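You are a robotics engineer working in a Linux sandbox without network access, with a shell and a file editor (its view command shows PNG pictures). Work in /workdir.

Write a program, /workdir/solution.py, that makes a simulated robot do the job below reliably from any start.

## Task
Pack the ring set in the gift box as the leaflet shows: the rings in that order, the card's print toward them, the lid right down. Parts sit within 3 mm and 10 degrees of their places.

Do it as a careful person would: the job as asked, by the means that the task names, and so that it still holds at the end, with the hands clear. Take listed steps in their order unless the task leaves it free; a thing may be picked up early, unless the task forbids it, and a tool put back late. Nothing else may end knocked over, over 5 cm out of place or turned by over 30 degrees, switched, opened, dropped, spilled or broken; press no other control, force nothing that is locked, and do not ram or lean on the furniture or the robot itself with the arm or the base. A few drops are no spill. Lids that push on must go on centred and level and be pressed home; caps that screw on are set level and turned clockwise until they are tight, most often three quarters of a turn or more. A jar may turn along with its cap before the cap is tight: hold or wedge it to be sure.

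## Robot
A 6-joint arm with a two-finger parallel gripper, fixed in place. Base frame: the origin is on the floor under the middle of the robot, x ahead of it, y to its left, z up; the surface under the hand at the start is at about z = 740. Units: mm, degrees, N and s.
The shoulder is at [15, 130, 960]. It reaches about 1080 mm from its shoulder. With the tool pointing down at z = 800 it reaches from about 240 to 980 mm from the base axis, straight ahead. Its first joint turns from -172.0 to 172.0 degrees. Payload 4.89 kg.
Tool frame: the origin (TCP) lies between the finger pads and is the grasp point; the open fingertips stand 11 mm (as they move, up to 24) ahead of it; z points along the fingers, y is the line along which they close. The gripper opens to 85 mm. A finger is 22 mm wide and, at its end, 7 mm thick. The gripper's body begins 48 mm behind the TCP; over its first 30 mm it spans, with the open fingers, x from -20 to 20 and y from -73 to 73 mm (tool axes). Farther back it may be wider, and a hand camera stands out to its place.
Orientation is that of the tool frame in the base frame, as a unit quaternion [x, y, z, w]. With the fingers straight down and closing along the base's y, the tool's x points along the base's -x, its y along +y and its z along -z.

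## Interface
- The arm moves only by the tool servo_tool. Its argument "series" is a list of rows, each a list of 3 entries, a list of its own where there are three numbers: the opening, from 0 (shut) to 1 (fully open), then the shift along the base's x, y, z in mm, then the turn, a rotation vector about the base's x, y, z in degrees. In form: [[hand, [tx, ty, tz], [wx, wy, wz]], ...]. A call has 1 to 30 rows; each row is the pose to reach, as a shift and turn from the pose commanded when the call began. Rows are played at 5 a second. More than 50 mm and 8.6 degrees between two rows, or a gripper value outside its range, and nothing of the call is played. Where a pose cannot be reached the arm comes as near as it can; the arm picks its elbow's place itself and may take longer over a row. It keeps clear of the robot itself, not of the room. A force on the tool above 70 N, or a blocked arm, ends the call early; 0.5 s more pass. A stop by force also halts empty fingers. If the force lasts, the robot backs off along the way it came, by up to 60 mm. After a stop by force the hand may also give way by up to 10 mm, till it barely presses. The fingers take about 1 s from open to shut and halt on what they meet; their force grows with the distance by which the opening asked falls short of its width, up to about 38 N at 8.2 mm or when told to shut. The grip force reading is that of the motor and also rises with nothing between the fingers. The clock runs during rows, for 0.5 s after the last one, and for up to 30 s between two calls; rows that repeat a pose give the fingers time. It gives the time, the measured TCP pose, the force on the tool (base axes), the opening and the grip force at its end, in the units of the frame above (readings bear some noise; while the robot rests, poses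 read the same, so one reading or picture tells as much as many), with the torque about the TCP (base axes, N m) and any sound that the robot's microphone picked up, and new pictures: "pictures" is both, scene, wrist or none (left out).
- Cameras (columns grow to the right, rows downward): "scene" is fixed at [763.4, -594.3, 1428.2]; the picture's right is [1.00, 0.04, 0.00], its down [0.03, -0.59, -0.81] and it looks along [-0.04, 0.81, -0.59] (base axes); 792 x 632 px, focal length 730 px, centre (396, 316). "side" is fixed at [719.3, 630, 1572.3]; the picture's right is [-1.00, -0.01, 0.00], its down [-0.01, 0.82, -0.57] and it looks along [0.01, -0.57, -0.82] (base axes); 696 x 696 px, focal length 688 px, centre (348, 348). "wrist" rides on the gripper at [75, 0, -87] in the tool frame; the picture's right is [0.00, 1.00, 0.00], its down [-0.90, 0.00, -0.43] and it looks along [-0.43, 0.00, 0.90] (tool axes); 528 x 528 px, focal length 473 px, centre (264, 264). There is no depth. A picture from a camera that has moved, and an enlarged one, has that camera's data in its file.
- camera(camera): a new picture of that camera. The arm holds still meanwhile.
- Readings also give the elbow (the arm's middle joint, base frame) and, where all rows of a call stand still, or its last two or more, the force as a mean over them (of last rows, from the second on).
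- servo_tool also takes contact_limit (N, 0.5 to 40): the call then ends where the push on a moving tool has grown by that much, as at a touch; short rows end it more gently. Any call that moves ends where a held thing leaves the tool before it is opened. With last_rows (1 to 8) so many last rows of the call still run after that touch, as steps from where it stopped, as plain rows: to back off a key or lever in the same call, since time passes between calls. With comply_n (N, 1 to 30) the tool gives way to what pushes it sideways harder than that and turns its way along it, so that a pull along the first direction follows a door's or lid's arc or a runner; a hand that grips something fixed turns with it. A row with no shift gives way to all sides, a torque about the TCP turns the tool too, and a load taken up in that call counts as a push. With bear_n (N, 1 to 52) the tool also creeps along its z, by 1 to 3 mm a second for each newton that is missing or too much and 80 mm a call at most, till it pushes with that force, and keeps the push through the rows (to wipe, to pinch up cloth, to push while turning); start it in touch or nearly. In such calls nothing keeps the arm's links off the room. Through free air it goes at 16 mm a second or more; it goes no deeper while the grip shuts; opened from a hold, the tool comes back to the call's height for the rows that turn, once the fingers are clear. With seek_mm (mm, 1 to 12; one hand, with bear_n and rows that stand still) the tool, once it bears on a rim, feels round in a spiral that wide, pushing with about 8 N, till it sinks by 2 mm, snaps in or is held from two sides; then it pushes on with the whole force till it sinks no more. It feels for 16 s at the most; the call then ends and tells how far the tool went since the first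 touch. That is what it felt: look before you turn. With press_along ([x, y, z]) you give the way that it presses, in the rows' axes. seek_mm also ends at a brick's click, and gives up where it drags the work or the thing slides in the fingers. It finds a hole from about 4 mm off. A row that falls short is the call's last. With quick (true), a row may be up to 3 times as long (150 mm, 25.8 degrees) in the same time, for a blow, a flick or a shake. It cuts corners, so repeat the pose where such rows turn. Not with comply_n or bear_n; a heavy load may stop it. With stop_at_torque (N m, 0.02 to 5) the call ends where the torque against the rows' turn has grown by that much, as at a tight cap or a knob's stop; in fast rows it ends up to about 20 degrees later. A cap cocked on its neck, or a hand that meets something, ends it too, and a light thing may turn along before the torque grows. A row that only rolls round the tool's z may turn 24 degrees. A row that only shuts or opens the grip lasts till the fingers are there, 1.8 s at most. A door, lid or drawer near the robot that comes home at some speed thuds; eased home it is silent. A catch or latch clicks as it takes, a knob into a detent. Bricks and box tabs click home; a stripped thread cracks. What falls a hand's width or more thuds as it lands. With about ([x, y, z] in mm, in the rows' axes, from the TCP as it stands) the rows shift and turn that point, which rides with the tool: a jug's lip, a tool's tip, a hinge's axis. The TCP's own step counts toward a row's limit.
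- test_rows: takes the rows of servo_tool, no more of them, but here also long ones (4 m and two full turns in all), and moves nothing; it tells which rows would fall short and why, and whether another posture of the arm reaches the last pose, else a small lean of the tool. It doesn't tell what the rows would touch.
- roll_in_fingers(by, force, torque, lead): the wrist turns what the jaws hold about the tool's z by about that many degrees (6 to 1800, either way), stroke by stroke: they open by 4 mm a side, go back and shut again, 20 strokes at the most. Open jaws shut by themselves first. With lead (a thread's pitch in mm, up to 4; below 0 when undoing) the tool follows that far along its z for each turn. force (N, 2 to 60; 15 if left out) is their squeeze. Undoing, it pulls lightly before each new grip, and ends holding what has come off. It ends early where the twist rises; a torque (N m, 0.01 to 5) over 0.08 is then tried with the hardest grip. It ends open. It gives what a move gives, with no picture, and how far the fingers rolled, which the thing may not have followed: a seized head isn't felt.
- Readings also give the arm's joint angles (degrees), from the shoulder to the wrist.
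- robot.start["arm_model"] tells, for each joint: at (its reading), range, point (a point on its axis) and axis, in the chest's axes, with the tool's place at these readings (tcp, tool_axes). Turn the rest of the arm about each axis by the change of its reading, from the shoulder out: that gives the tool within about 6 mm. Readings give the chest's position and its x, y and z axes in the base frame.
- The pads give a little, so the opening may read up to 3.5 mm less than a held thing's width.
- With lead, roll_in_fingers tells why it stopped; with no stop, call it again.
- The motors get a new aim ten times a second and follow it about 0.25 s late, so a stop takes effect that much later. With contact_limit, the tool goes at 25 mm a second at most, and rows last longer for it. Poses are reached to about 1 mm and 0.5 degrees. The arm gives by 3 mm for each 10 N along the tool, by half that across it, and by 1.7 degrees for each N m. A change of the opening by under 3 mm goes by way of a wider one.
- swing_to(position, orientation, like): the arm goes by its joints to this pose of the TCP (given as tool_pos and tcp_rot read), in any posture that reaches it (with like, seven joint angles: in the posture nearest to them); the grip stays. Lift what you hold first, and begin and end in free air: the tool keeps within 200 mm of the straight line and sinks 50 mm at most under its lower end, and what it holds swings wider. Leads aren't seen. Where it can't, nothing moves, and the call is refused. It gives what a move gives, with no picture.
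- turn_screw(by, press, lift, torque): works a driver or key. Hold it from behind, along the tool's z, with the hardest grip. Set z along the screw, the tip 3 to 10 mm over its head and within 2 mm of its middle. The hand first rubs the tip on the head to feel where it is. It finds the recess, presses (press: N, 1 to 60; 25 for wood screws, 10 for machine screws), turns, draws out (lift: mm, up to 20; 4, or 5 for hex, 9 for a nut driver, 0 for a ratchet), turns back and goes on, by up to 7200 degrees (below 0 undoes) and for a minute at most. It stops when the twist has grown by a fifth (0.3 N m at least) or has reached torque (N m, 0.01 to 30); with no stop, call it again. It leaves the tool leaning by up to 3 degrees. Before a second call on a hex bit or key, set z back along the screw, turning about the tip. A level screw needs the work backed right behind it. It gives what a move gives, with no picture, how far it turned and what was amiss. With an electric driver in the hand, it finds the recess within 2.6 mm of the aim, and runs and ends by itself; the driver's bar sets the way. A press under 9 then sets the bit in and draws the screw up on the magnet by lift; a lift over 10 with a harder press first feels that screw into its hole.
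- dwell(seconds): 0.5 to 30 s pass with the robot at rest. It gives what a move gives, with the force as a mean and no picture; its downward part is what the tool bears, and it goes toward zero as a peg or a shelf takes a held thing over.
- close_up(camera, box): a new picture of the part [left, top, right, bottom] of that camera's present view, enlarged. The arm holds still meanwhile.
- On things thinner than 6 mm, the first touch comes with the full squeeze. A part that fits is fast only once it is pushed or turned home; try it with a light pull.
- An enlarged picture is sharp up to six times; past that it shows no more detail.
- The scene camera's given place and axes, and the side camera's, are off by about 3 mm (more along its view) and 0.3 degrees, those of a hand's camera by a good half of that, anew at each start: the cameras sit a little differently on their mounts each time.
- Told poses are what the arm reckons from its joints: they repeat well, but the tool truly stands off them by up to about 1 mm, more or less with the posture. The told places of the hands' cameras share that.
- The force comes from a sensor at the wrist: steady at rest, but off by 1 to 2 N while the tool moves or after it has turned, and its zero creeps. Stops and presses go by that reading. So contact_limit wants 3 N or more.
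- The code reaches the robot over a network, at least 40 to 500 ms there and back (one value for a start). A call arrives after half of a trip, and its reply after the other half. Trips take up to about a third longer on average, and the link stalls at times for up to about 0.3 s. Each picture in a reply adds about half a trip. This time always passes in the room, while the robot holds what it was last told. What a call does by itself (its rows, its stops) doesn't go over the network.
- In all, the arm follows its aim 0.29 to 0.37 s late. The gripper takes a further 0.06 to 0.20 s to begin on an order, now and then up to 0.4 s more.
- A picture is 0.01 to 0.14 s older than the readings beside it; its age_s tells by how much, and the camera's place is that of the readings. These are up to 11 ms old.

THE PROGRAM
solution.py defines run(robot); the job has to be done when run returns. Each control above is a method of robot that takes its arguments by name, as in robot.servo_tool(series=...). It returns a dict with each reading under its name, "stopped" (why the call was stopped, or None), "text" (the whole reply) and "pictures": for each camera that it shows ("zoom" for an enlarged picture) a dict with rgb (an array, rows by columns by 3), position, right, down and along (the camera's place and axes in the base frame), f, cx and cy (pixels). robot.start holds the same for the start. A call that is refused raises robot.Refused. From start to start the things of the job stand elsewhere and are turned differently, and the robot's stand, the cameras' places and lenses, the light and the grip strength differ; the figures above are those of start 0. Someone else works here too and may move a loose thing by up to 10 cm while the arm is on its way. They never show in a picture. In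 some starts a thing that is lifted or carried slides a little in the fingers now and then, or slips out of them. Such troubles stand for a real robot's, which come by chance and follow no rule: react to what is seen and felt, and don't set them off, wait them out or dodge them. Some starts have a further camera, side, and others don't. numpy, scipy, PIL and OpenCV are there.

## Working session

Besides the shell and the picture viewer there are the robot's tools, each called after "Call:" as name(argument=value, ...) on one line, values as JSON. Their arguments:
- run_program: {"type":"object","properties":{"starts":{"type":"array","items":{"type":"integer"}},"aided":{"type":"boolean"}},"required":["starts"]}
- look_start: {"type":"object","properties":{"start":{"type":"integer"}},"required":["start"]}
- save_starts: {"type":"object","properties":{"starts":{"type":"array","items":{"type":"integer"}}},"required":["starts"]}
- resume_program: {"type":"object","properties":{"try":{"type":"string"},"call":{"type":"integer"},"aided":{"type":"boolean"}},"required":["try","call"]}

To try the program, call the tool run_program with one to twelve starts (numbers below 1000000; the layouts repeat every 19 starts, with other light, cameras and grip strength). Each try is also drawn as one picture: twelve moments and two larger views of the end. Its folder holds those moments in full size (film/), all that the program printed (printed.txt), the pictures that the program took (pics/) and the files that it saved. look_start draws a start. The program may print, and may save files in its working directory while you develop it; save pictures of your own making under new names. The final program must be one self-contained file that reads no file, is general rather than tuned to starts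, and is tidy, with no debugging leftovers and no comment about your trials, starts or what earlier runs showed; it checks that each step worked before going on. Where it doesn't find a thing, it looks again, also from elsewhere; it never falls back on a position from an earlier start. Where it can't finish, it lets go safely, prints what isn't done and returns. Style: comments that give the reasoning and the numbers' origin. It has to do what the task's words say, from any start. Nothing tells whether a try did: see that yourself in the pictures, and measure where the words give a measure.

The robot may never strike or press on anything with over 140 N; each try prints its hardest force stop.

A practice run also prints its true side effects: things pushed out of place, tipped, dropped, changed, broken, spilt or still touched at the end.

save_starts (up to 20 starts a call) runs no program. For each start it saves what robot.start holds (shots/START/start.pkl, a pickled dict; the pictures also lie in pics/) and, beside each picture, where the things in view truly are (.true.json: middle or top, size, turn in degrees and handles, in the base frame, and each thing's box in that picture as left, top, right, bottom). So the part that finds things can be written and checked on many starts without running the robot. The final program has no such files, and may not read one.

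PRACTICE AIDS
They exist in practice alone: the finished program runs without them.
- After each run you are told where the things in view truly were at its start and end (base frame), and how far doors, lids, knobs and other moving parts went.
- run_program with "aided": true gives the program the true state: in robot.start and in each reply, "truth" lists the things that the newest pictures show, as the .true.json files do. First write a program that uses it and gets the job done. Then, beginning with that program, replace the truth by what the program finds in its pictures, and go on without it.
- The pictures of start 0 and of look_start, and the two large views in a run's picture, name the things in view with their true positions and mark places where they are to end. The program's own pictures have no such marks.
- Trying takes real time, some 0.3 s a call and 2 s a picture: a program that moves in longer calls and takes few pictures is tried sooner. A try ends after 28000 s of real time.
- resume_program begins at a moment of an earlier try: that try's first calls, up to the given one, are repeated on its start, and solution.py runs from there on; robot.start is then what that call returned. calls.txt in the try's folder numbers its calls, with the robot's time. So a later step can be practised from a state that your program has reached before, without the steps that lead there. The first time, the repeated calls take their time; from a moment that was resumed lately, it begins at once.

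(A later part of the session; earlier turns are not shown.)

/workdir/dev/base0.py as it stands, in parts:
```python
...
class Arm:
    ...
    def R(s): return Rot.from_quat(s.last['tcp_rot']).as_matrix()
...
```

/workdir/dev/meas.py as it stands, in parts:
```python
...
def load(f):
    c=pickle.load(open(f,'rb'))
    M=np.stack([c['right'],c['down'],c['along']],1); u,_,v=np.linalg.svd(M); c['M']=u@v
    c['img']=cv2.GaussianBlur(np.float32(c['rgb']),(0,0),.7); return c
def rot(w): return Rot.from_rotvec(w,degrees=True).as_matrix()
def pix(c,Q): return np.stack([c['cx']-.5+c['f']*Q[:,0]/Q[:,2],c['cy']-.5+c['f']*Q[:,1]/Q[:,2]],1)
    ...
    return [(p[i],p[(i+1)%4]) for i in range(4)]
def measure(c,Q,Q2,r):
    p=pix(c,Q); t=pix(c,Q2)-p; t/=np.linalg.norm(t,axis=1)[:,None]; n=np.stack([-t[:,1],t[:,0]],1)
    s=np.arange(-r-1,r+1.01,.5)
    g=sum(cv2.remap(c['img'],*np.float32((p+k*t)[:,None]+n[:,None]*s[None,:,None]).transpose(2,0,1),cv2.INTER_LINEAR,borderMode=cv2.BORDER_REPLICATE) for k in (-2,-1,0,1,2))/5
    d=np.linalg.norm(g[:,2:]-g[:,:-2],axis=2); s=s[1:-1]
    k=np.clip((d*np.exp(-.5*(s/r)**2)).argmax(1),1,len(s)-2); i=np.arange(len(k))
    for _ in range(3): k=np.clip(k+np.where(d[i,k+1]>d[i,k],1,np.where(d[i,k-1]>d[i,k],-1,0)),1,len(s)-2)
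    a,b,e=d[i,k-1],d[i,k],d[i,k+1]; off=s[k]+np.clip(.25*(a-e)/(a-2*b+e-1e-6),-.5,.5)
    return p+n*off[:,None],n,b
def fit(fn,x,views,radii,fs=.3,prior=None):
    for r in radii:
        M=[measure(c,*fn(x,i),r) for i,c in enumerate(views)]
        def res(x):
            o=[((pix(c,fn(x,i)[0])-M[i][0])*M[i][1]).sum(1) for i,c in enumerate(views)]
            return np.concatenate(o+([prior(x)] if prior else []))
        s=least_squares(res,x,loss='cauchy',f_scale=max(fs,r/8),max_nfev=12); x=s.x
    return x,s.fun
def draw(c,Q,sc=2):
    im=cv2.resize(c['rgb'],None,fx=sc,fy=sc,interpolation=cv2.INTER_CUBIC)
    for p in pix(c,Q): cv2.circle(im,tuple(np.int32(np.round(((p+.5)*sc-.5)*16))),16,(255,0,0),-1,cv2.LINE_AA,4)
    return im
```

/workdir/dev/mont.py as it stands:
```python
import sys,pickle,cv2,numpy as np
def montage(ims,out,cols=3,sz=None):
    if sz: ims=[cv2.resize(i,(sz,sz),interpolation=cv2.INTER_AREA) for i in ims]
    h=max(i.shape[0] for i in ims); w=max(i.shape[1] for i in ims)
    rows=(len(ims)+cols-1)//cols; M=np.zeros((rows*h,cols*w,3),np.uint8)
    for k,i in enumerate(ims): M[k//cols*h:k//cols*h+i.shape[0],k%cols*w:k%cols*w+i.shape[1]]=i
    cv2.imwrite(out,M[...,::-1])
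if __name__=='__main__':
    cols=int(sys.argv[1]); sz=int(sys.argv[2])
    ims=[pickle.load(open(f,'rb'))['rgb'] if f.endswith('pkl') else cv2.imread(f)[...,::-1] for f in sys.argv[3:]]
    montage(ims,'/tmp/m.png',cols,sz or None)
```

View /tmp/m.png

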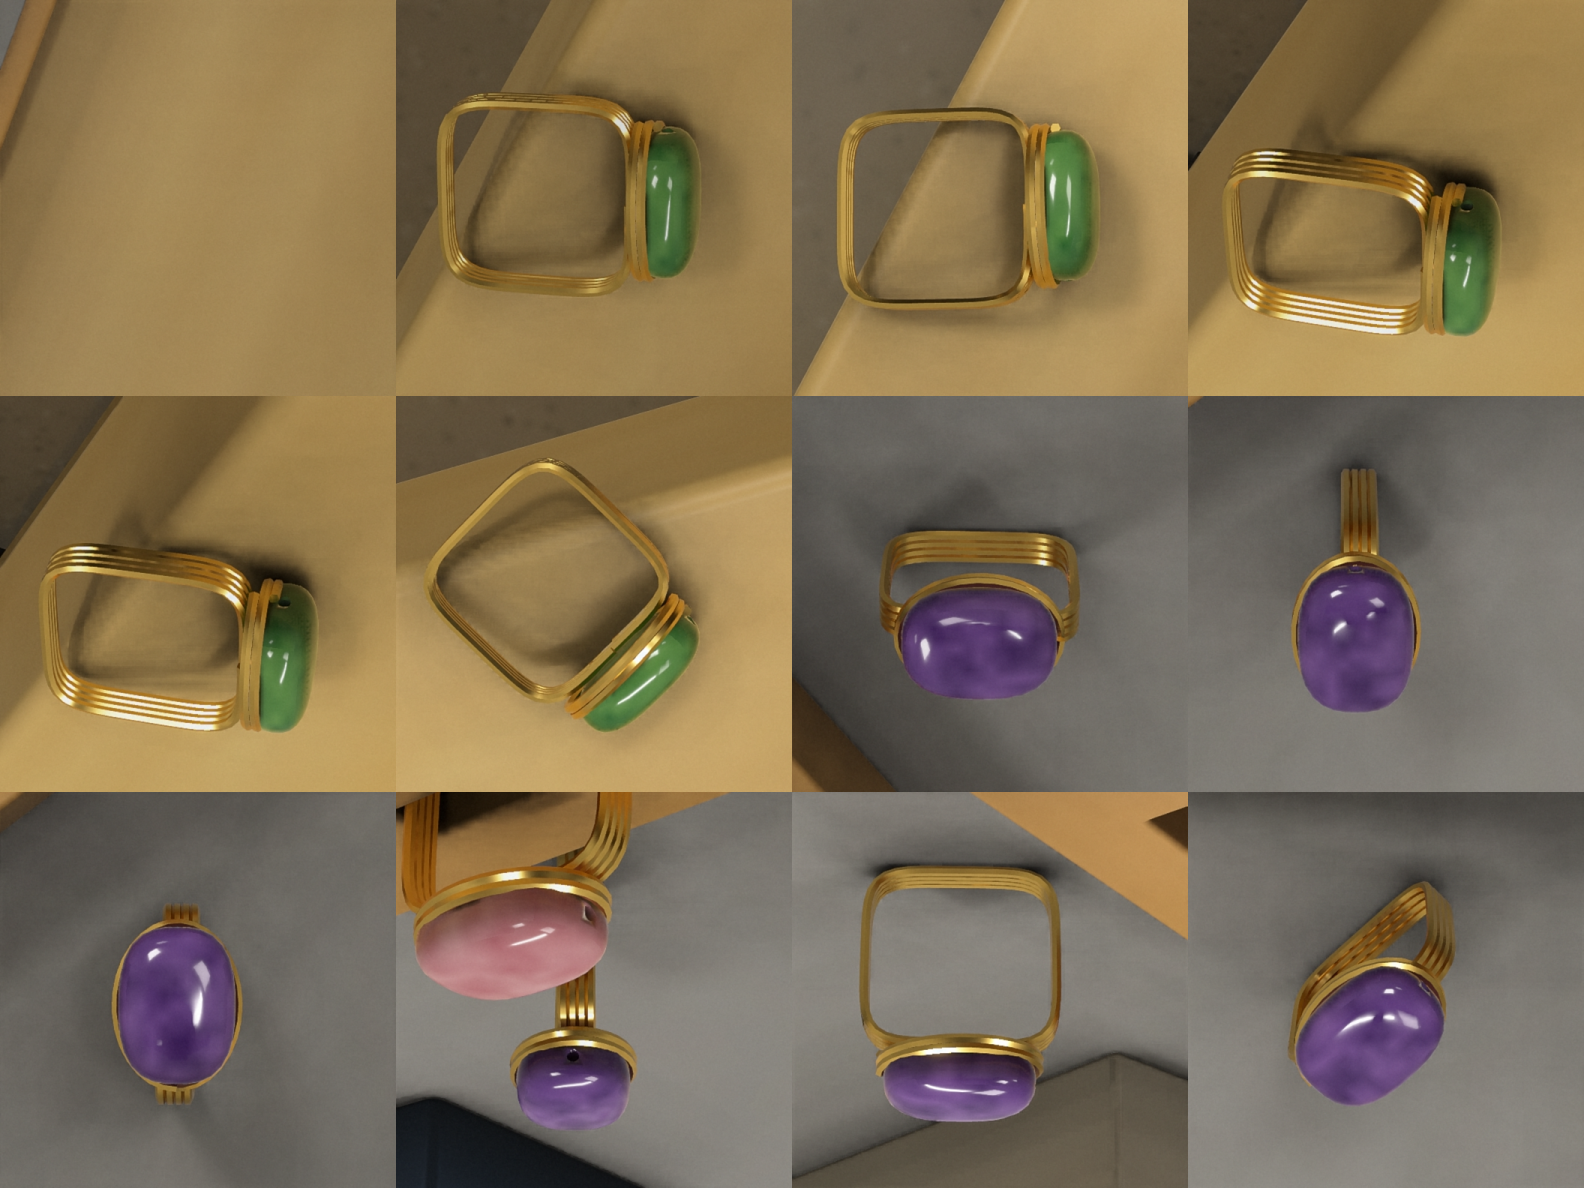

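```bash
cd /workdir/dev; cat > m_ring.py <<'E'
from meas import *
from mont import montage
def L(pat):
    V=[load(f) for f in sorted(glob.glob(f'../runs/004_start8/*{pat}.pkl'))]
    for c in V: c['position']=c['position']+c['M']@[2.055,0,3.0]; c['M']=c['M']@rot([-.012,.041,.125])
    return V
def ring(d,e,part='all'):
    a,b,n,h,t,sx,sy,sz,m,zc=d
    th=(np.arange(64)+.5)*2*np.pi/64; c,s=np.cos(th),np.sin(th); r=(abs(c)**n+abs(s)**n)**(-1/n)
    P=np.stack([a*r*c,0*r,b*r*s],1); N=np.stack([np.sign(c)*abs(c)**(n-1),0*r,np.sign(s)*abs(s)**(n-1)],1); N/=np.linalg.norm(N,axis=1)[:,None]
    P0=np.stack([10*r*c,0*r,10*r*s],1)
    side=np.sign(((e-P0)*N).sum(1))*np.sign(e[1]); T=np.cross(N,[0,1,0])
    O=P-side[:,None]*[0,h,0]; I=P-N*t+side[:,None]*[0,h,0]
    v=e-[0,0,13]; D=np.linalg.norm(v); v=v/D; u1=np.cross(v,[.3,.5,.1]); u1/=np.linalg.norm(u1); u2=np.cross(v,u1)
    nn=np.outer(c,u1)+np.outer(s,u2)+v*6/D; A=np.array([sx,sy,sz]); q=m/(m-1); w=abs(nn*A)
    S=A*np.sign(nn)*w**(q-1)/((w**q).sum(1)**(1-1/q))[:,None]+[0,0,zc]
    return np.r_[O,I,S],np.r_[T,T,np.cross(nn,v)]
def vis(P,e):
    v=e-P; v/=np.linalg.norm(v,axis=1)[:,None]; X=P[:,None]+v[:,None]*np.arange(-20,25,.5)[None,:,None]
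    bez=((X[...,0]/9.2)**2+(X[...,1]/6.8)**2<1)&(abs(X[...,2]-11.3)<1.6)
    st=(abs((X-[0,0,13])/[8.5,6,4])**3).sum(2)<1; st[128:]=False
    return ~(bez|st).any(1)
d0=np.array([10.45,10.45,5.5,1.8,.9,8,5.5,3.4,2.8,13.4]); ims=[]
for name,idx,p0,R0 in (('purple',[0,1,2,4,5],[600.3,107,761.9],rot([0,0,8])),('teal',[0,1,2,3,4,5],[472.3,165,761.9],rot([0,0,28]))):
    V=[L(name)[i] for i in idx]; p0=np.array(p0); x=np.r_[np.zeros(6),d0]
    for it,(rad,pw) in enumerate((([10,8,6,4],30),([4,3,3],1),([3,2,2],1))):
        E=[(c['position']-p0-x[:3])@(rot(x[3:6])@R0) for c in V]; K=[vis(ring(x[6:16],e)[0],e) for e in E]
        if it==1: x=np.r_[x,np.zeros(2*len(V))]
        def fn(x,i):
            c=V[i]; P,T=ring(x[6:16],E[i]); P,T=P[K[i]],T[K[i]]; R=rot(x[3:6])@R0
            o=np.r_[x[16+2*i:18+2*i],0] if len(x)>16 else 0
            f=lambda P:(P@R.T+p0+x[:3]-c['position'])@c['M']+o
            return f(P),f(P+T*.1)
        x,r=fit(fn,x,V,rad,prior=lambda x:np.r_[(x[6:16]-d0)*pw,x[16:]*3],fs=.7)
    print(name,x[:3]+p0,x[3:6],x[6:16],np.median(abs(r)))
    ims+=[draw(c,fn(x,i)[0],1)[64:464,64:464] for i,c in enumerate(V) if i in(0,1,3,4)]
montage(ims,'/tmp/m.png',4)
E
python3 m_ring.py
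```

```text
purple [600.58  106.636 762.489] [-0.185  0.766 -1.706] [ 9.88   9.815  4.863  1.893 -0.268  8.073  5.877  3.148  2.621 13.485] 0.5131100940378439
teal [472.721 163.908 762.213] [ 1.048  0.341 -0.919] [10.43  10.388  4.66   1.531  0.858  7.642  5.744  3.529  2.744 13.538] 0.5478715677140673
```

View /tmp/m.png

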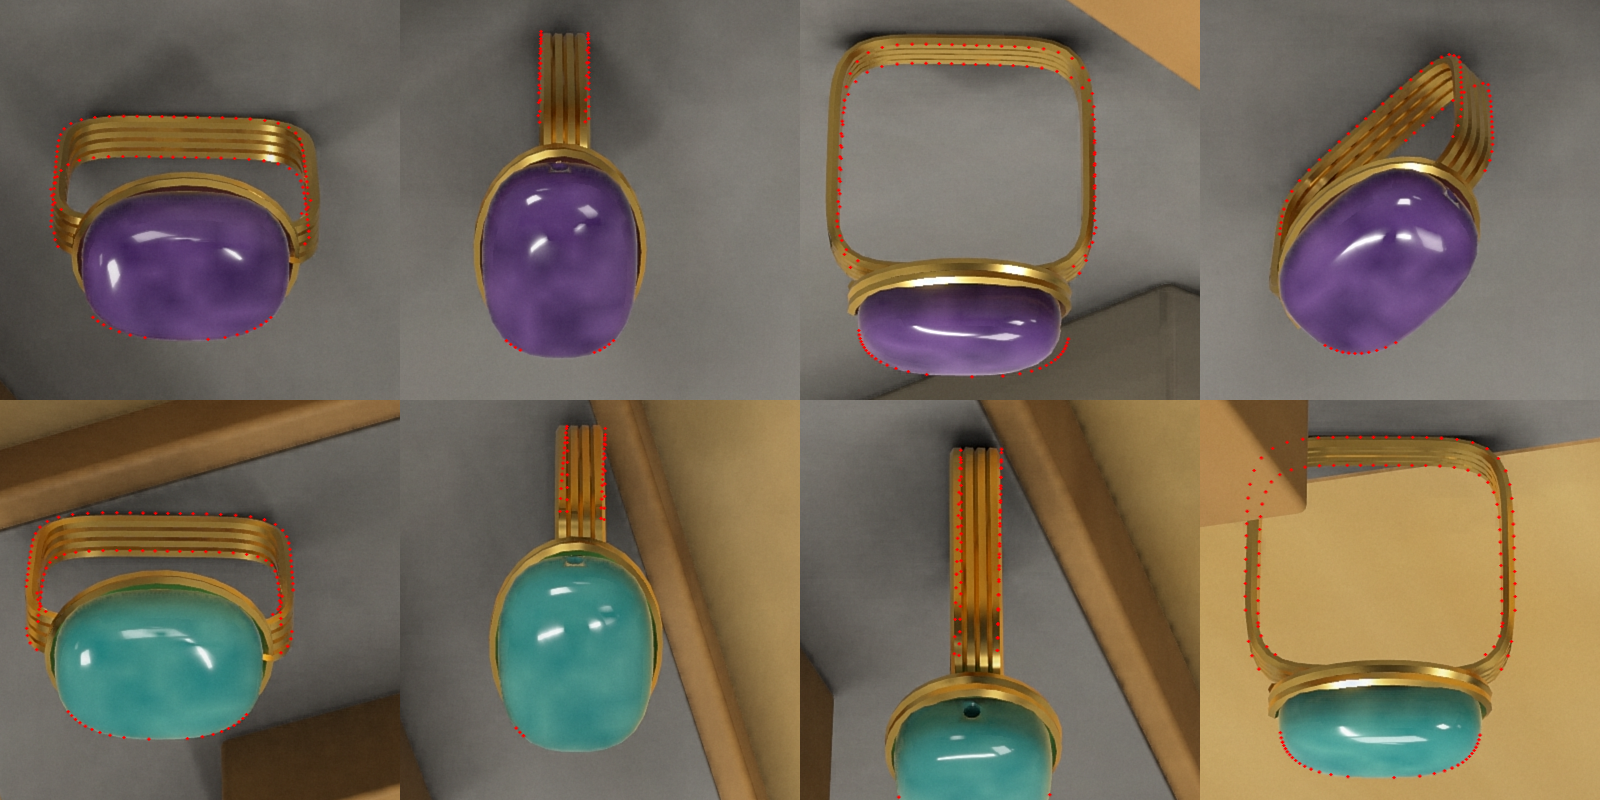

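```bash
mkdir -p /workdir/dev/src; cd /workdir/dev; python3 - <<'E'
s=open('meas.py').read()
a=s.index('def measure'); b=s.index('def fit')
s=s[:a]+'''from scipy.ndimage import maximum_filter1d
CALM=8
def measure(c,Q,Q2,Q3,r):
    if 'lab' not in c: c['lab']=cv2.GaussianBlur(cv2.cvtColor(np.float32(c['rgb'])/255,cv2.COLOR_RGB2Lab)*np.float32([1,1.5,1.5]),(0,0),.7)
    p=pix(c,Q); t=pix(c,Q2)-p; t/=np.linalg.norm(t,axis=1)[:,None]; n=np.stack([-t[:,1],t[:,0]],1)
    n*=np.sign((n*(pix(c,Q3)-p)).sum(1))[:,None]
    s=np.arange(-r-2,r+CALM+6.)
    g=sum(cv2.remap(c['lab'],*np.float32((p+k*t)[:,None]+n[:,None]*s[None,:,None]).transpose(2,0,1),cv2.INTER_LINEAR,borderMode=cv2.BORDER_REPLICATE) for k in (-3,-1.5,0,1.5,3))/5
    d=np.linalg.norm(g[:,2:]-g[:,:-2],axis=2); s=s[1:-1]; N=2*r+1
    out=np.max([d[:,1+k:1+k+N] for k in range(4,4+CALM)],0); m=d[:,1:1+N]
    q=m/(m+3*out+.7)*(m>=d[:,:N])*(m>=d[:,2:N+2])
    k=(q*np.exp(-.2*(s[1:N+1]/r)**2)).argmax(1)+1; i=np.arange(len(k))
    a,b,e=d[i,k-1],d[i,k],d[i,k+1]; off=s[k]+np.clip(.5*(a-e)/(a-2*b+e-1e-6),-.5,.5)
    return p+n*off[:,None],n*(q[i,k-1]>.4)[:,None],b
'''+s[b:]
s+='''
def L(pat):
    V=[load(f) for f in sorted(glob.glob(f'../runs/004_start8/*{pat}.pkl'))]
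    for c in V: c['position']=c['position']+c['M']@[2.055,0,3.0]; c['M']=c['M']@rot([-.012,.041,.125])
    return V
def med(r): return np.median(abs(r[r!=0])).round(2),(r!=0).mean().round(2)
'''
open('meas.py','w').write(s)
s=open('m_ring.py').read()
s=s.replace("np.r_[T,T,np.cross(nn,v)]","np.r_[T,T,np.cross(nn,v)],np.r_[N-side[:,None]*[0,1,0],-N+side[:,None]*[0,1,0],nn]").replace("P,T=ring(x[6:16],E[i]); P,T=P[K[i]],T[K[i]]","P,T,O=[q[K[i]] for q in ring(x[6:16],E[i])]").replace("f(P+T*.1)","f(P+T*.1),f(P+O*.1)").replace("[10,8,6,4],30","[20,14,10,8],30").replace("[4,3,3],1","[8,6,4,3],1").replace("np.median(abs(r))","med(r)")
open('m_ring.py','w').write(s)
E
python3 m_ring.py
cat > m_rest.py <<'E'
from meas import *
from mont import montage
from scipy.spatial import ConvexHull
import itertools
ims=[]
# nominal mount
A=[load(f) for f in glob.glob('../runs/00[24]*/*.pkl') if '_s.' not in f]
mp=np.mean([c['R'].T@(c['position']-c['p']) for c in A],0); mR=Rot.from_matrix([c['R'].T@c['M'] for c in A]).mean().as_matrix(); print(len(A),mp,mR,np.degrees(np.arctan2(-mR[0,2],mR[2,2])))
def boxsil(h,r,e,ctr,h0,n=14):
    P=[];T=[];O=[]
    for k in range(3):
        i,j=(k+1)%3,(k+2)%3
        for a,b in itertools.product((-1,1),repeat=2):
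            fa=a*(e[i])>h0[i]; fb=b*(e[j])>h0[j]
            if fa==fb: continue
            p=np.zeros(3); p[i]=a*h0[i]; p[j]=b*h0[j]; t=np.eye(3)[k]; o=np.cross(t,e-p); o/=np.linalg.norm(o); o*=np.sign(o@p)
            p[i]=a*(h[i]-r); p[j]=b*(h[j]-r)
            for s in np.linspace(-.8,.8,n if h0[k]>12 else 5 if h0[k]>3 else 0): P.append(p+o*r+t*s*h[k]+ctr);T.append(t);O.append(o)
    return np.array(P),np.array(T),np.array(O)
for name,idx,p0,yaw,d0 in (('box',range(5),[725.6,75.2,759.3],-45,[57,27.5,8,1]),('lid',[2,3,4],[832.3,-5,769.8],8,[57,27.5,18.5,1]),('card',range(6),[750.5,-98,770.3],-45,[30,.3,16,0]),('card',range(6),[750.5,-98,757.3],-45,[36,9,6,0])):
    V=[L(name)[i] for i in idx]; p0=np.array(p0); R0=rot([0,0,yaw]); x=np.r_[np.zeros(6),d0]
    E=[(c['position']-p0)@R0 for c in V]
    def fn(x,i):
        c=V[i]; P,T,O=boxsil(x[6:9],x[9],E[i],0,d0); R=rot(x[3:6])@R0
        if d0[1]<1: k=boxsil(d0,0,E[i],0,d0)[0][:,2]>-5; P,T,O=P[k],T[k],O[k]
        f=lambda P:(P@R.T+p0+x[:3]-c['position'])@c['M']
        return f(P),f(P+T*.1),f(P+O*.1)
    x,r=fit(fn,x,V,[10,6,4,3],prior=lambda x:(x[6:]-d0)*.5,fs=.7); print(name,x[:3]+p0,x[3:6],x[6:9]*2,x[9],med(r))
    ims.append(draw(V[1],fn(x,1)[0],1))
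# fingers
V=L('fing*')
V=[c for c in V if c['w']>5]
for c in V: c['position']=mp+mR@[2.055,0,3.0]; c['M']=mR@rot([-.012,.041,.125])
for c in V:
    w=c['w']; tip=24-57.15+np.sqrt(57.15**2-(w/2-5.3)**2)
    Q=[]
    for s in (-1,1):
        for xx in (-11,11):
            for yy in (0,7.5):
                for zz in (0,-37.5): Q.append([xx,s*(w/2+yy),tip+zz])
    if round(w) in(25,) and c['f']>600 or round(w)==70: ims.append(draw(c,(np.array(Q)-c['position'])@c['M'],2)[(0 if w<30 else 528):(528 if w<30 else 1056),:528])
montage(ims,'/tmp/m.png',3)
E
python3 m_rest.py
```

```text
purple [601.393 106.584 762.058] [-0.077 -0.187 -1.365] [10.437 10.376  4.592  1.707  0.818  7.654  5.735  3.395  2.718 13.619] (np.float64(0.27), np.float64(0.83))
teal [472.389 164.745 762.007] [-0.312 -0.271 -1.204] [10.408 10.313  4.678  1.868  0.774  7.7    5.767  3.512  2.679 13.52 ] (np.float64(0.39), np.float64(0.82))
96 [ 74.886   0.12  -86.784] [[-0.    -0.903 -0.43 ]
 [ 1.    -0.    -0.   ]
 [ 0.    -0.43   0.903]] 25.489183369486728
box [726.193  74.915 759.256] [-0.003 -0.051 -0.161] [114.018  55.011  17.413] 2.0000064131237876 (np.float64(0.24), np.float64(1.0))
lid [832.984  -5.22  770.273] [ 0.023 -0.097  0.075] [114.053  55.168  38.863] 2.4809120923344095 (np.float64(0.21), np.float64(0.87))
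card [750.925 -98.132 770.999] [ 0.356 -0.326 -0.278] [62.036  6.646 32.013] 7.075920529440116 (np.float64(0.32), np.float64(0.65))
card [750.933 -98.35  758.199] [ 0.157 -0.122 -0.195] [71.906 19.922 13.173] 0.735940985246573 (np.float64(0.2), np.float64(0.65))
```

View /tmp/m.png

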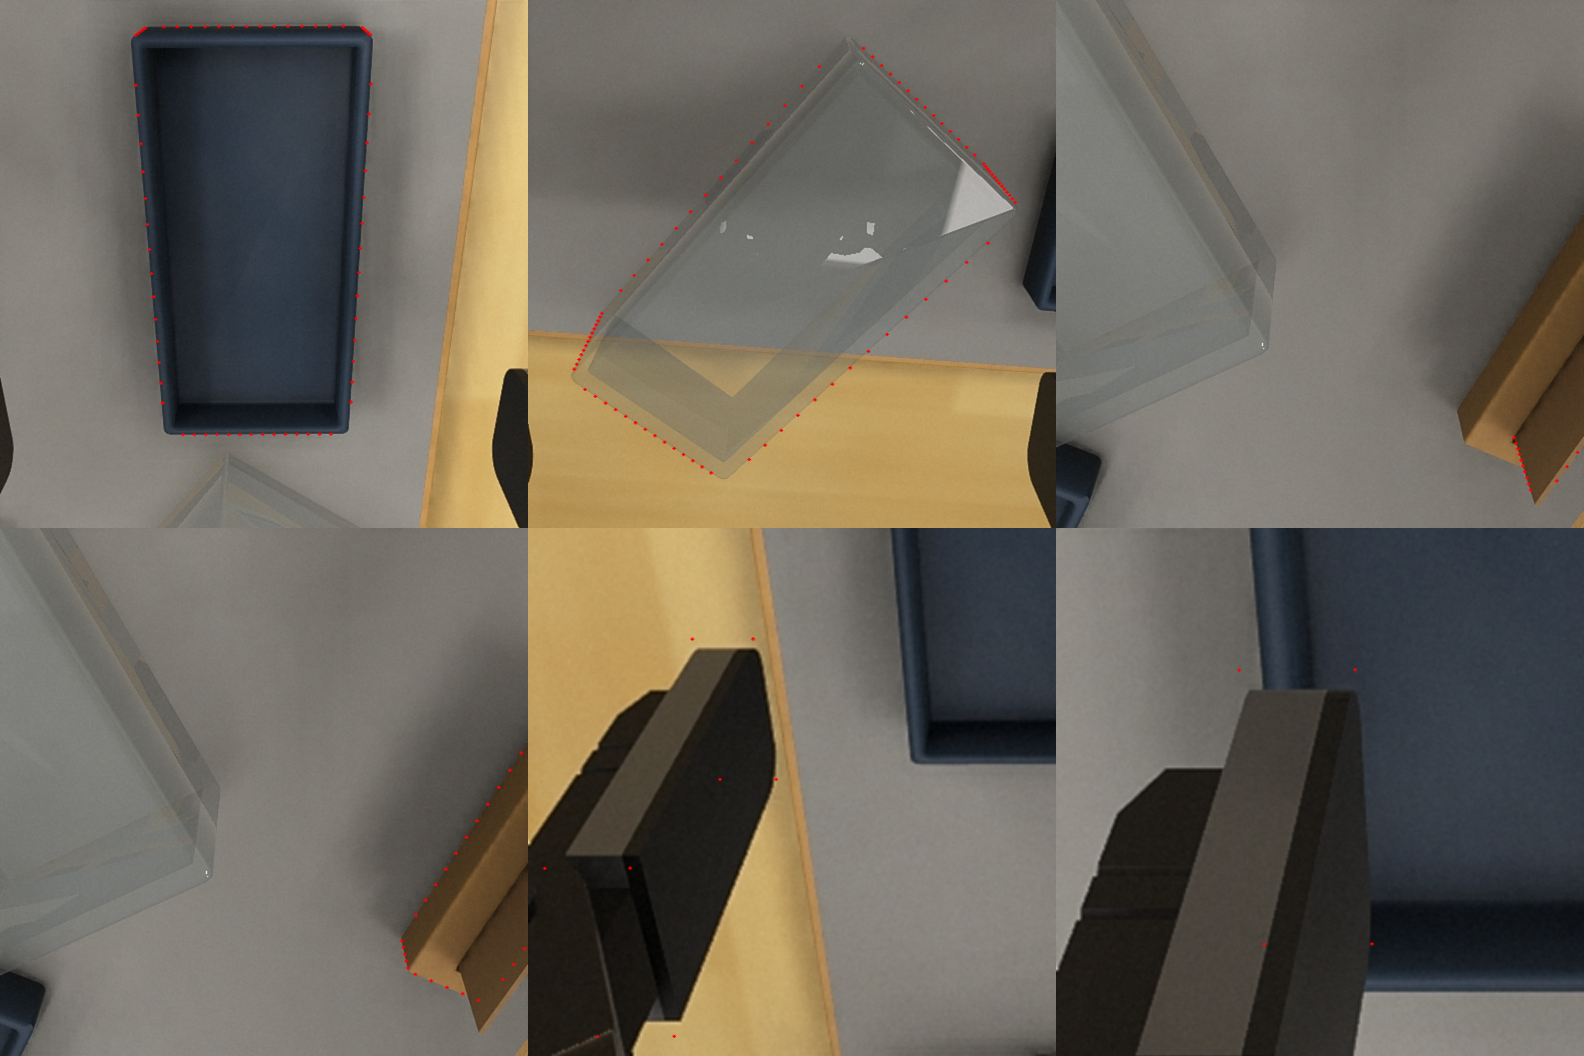

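```bash
cd /workdir/dev; cat > m_fing.py <<'E'
from meas import *
from mont import montage
a=np.radians(25.5); mR=np.array([[0,-np.cos(a),-np.sin(a)],[1,0,0],[0,-np.sin(a),np.cos(a)]]); mp=np.array([75,0,-86.8])
V=[c for c in L('fing*') if c['w']>5]
for c in V: c['position']=mp+mR@[2.055,0,3.0]; c['M']=mR@rot([-.012,.041,.125])
def model(d,w):
    tip0,off,gap,th,r,dx,dy,lean=d
    tip=tip0-57.15+np.sqrt(57.15**2-(w/2-off)**2); P=[];T=[];O=[]
    for s in (-1,1):
        y=w/2+gap
        for z in np.linspace(7,30,10): P.append([-11,s*(y+lean*z/30),tip-z]);T.append([0,0,1]);O.append([0,-s,0])
        for x in np.linspace(-5,5,8): P.append([x,s*y,tip]);T.append([1,0,0]);O.append([0,-s,0])
        o=np.array([tip+83,0,68]); o=o/np.linalg.norm(o)
        for k in np.linspace(1.2,5,8): P.append(np.array([11-r,s*(y+k),tip-r])+o*r);T.append([0,1,0]);O.append(o)
        for z in np.linspace(6,12,5): P.append([11,s*(y+th),tip-z]);T.append([0,0,1]);O.append([0,s,0])
    return np.array(P)+[dx,dy,0],np.array(T),np.array(O)
def fn(x,i):
    c=V[i]; P,T,O=model(x,c['w']); f=lambda P:(P-c['position'])@c['M']
    return f(P),f(P+T*.1),f(P+O*.1)
x,r=fit(fn,np.array([24,5.3,0,6.3,4,0,0,0]),V,[6,4,3,2],fs=.5); print(x,med(r))
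for i,c in enumerate(V):
    y,r=fit(lambda y,_:[q+y for q in fn(x,i)],np.zeros(3),[c],[3,2]); print(c['w'],y,med(r))
E
python3 m_fing.py
```

```text
[25.279  5.404  0.054  6.55   5.044 -0.066 -0.054  0.011] (np.float64(0.22), np.float64(0.91))
85.2 [-0.038 -0.149 -0.073] (np.float64(0.16), np.float64(0.95))
70.5 [-0.056  0.04   0.207] (np.float64(0.09), np.float64(0.77))
55.2 [ 0.004  0.021 -0.279] (np.float64(0.16), np.float64(0.95))
40.4 [-0.01   0.123  0.072] (np.float64(0.11), np.float64(0.74))
40.4 [-0.003  0.032  0.316] (np.float64(0.16), np.float64(0.87))
25.2 [ 0.006 -0.096 -0.465] (np.float64(0.08), np.float64(0.97))
25.2 [ 0.013 -0.067 -0.327] (np.float64(0.16), np.float64(1.0))
12.3 [ 0.024 -0.018 -0.534] (np.float64(0.11), np.float64(0.87))
12.3 [-0.005  0.035  0.5  ] (np.float64(0.11), np.float64(0.98))
```

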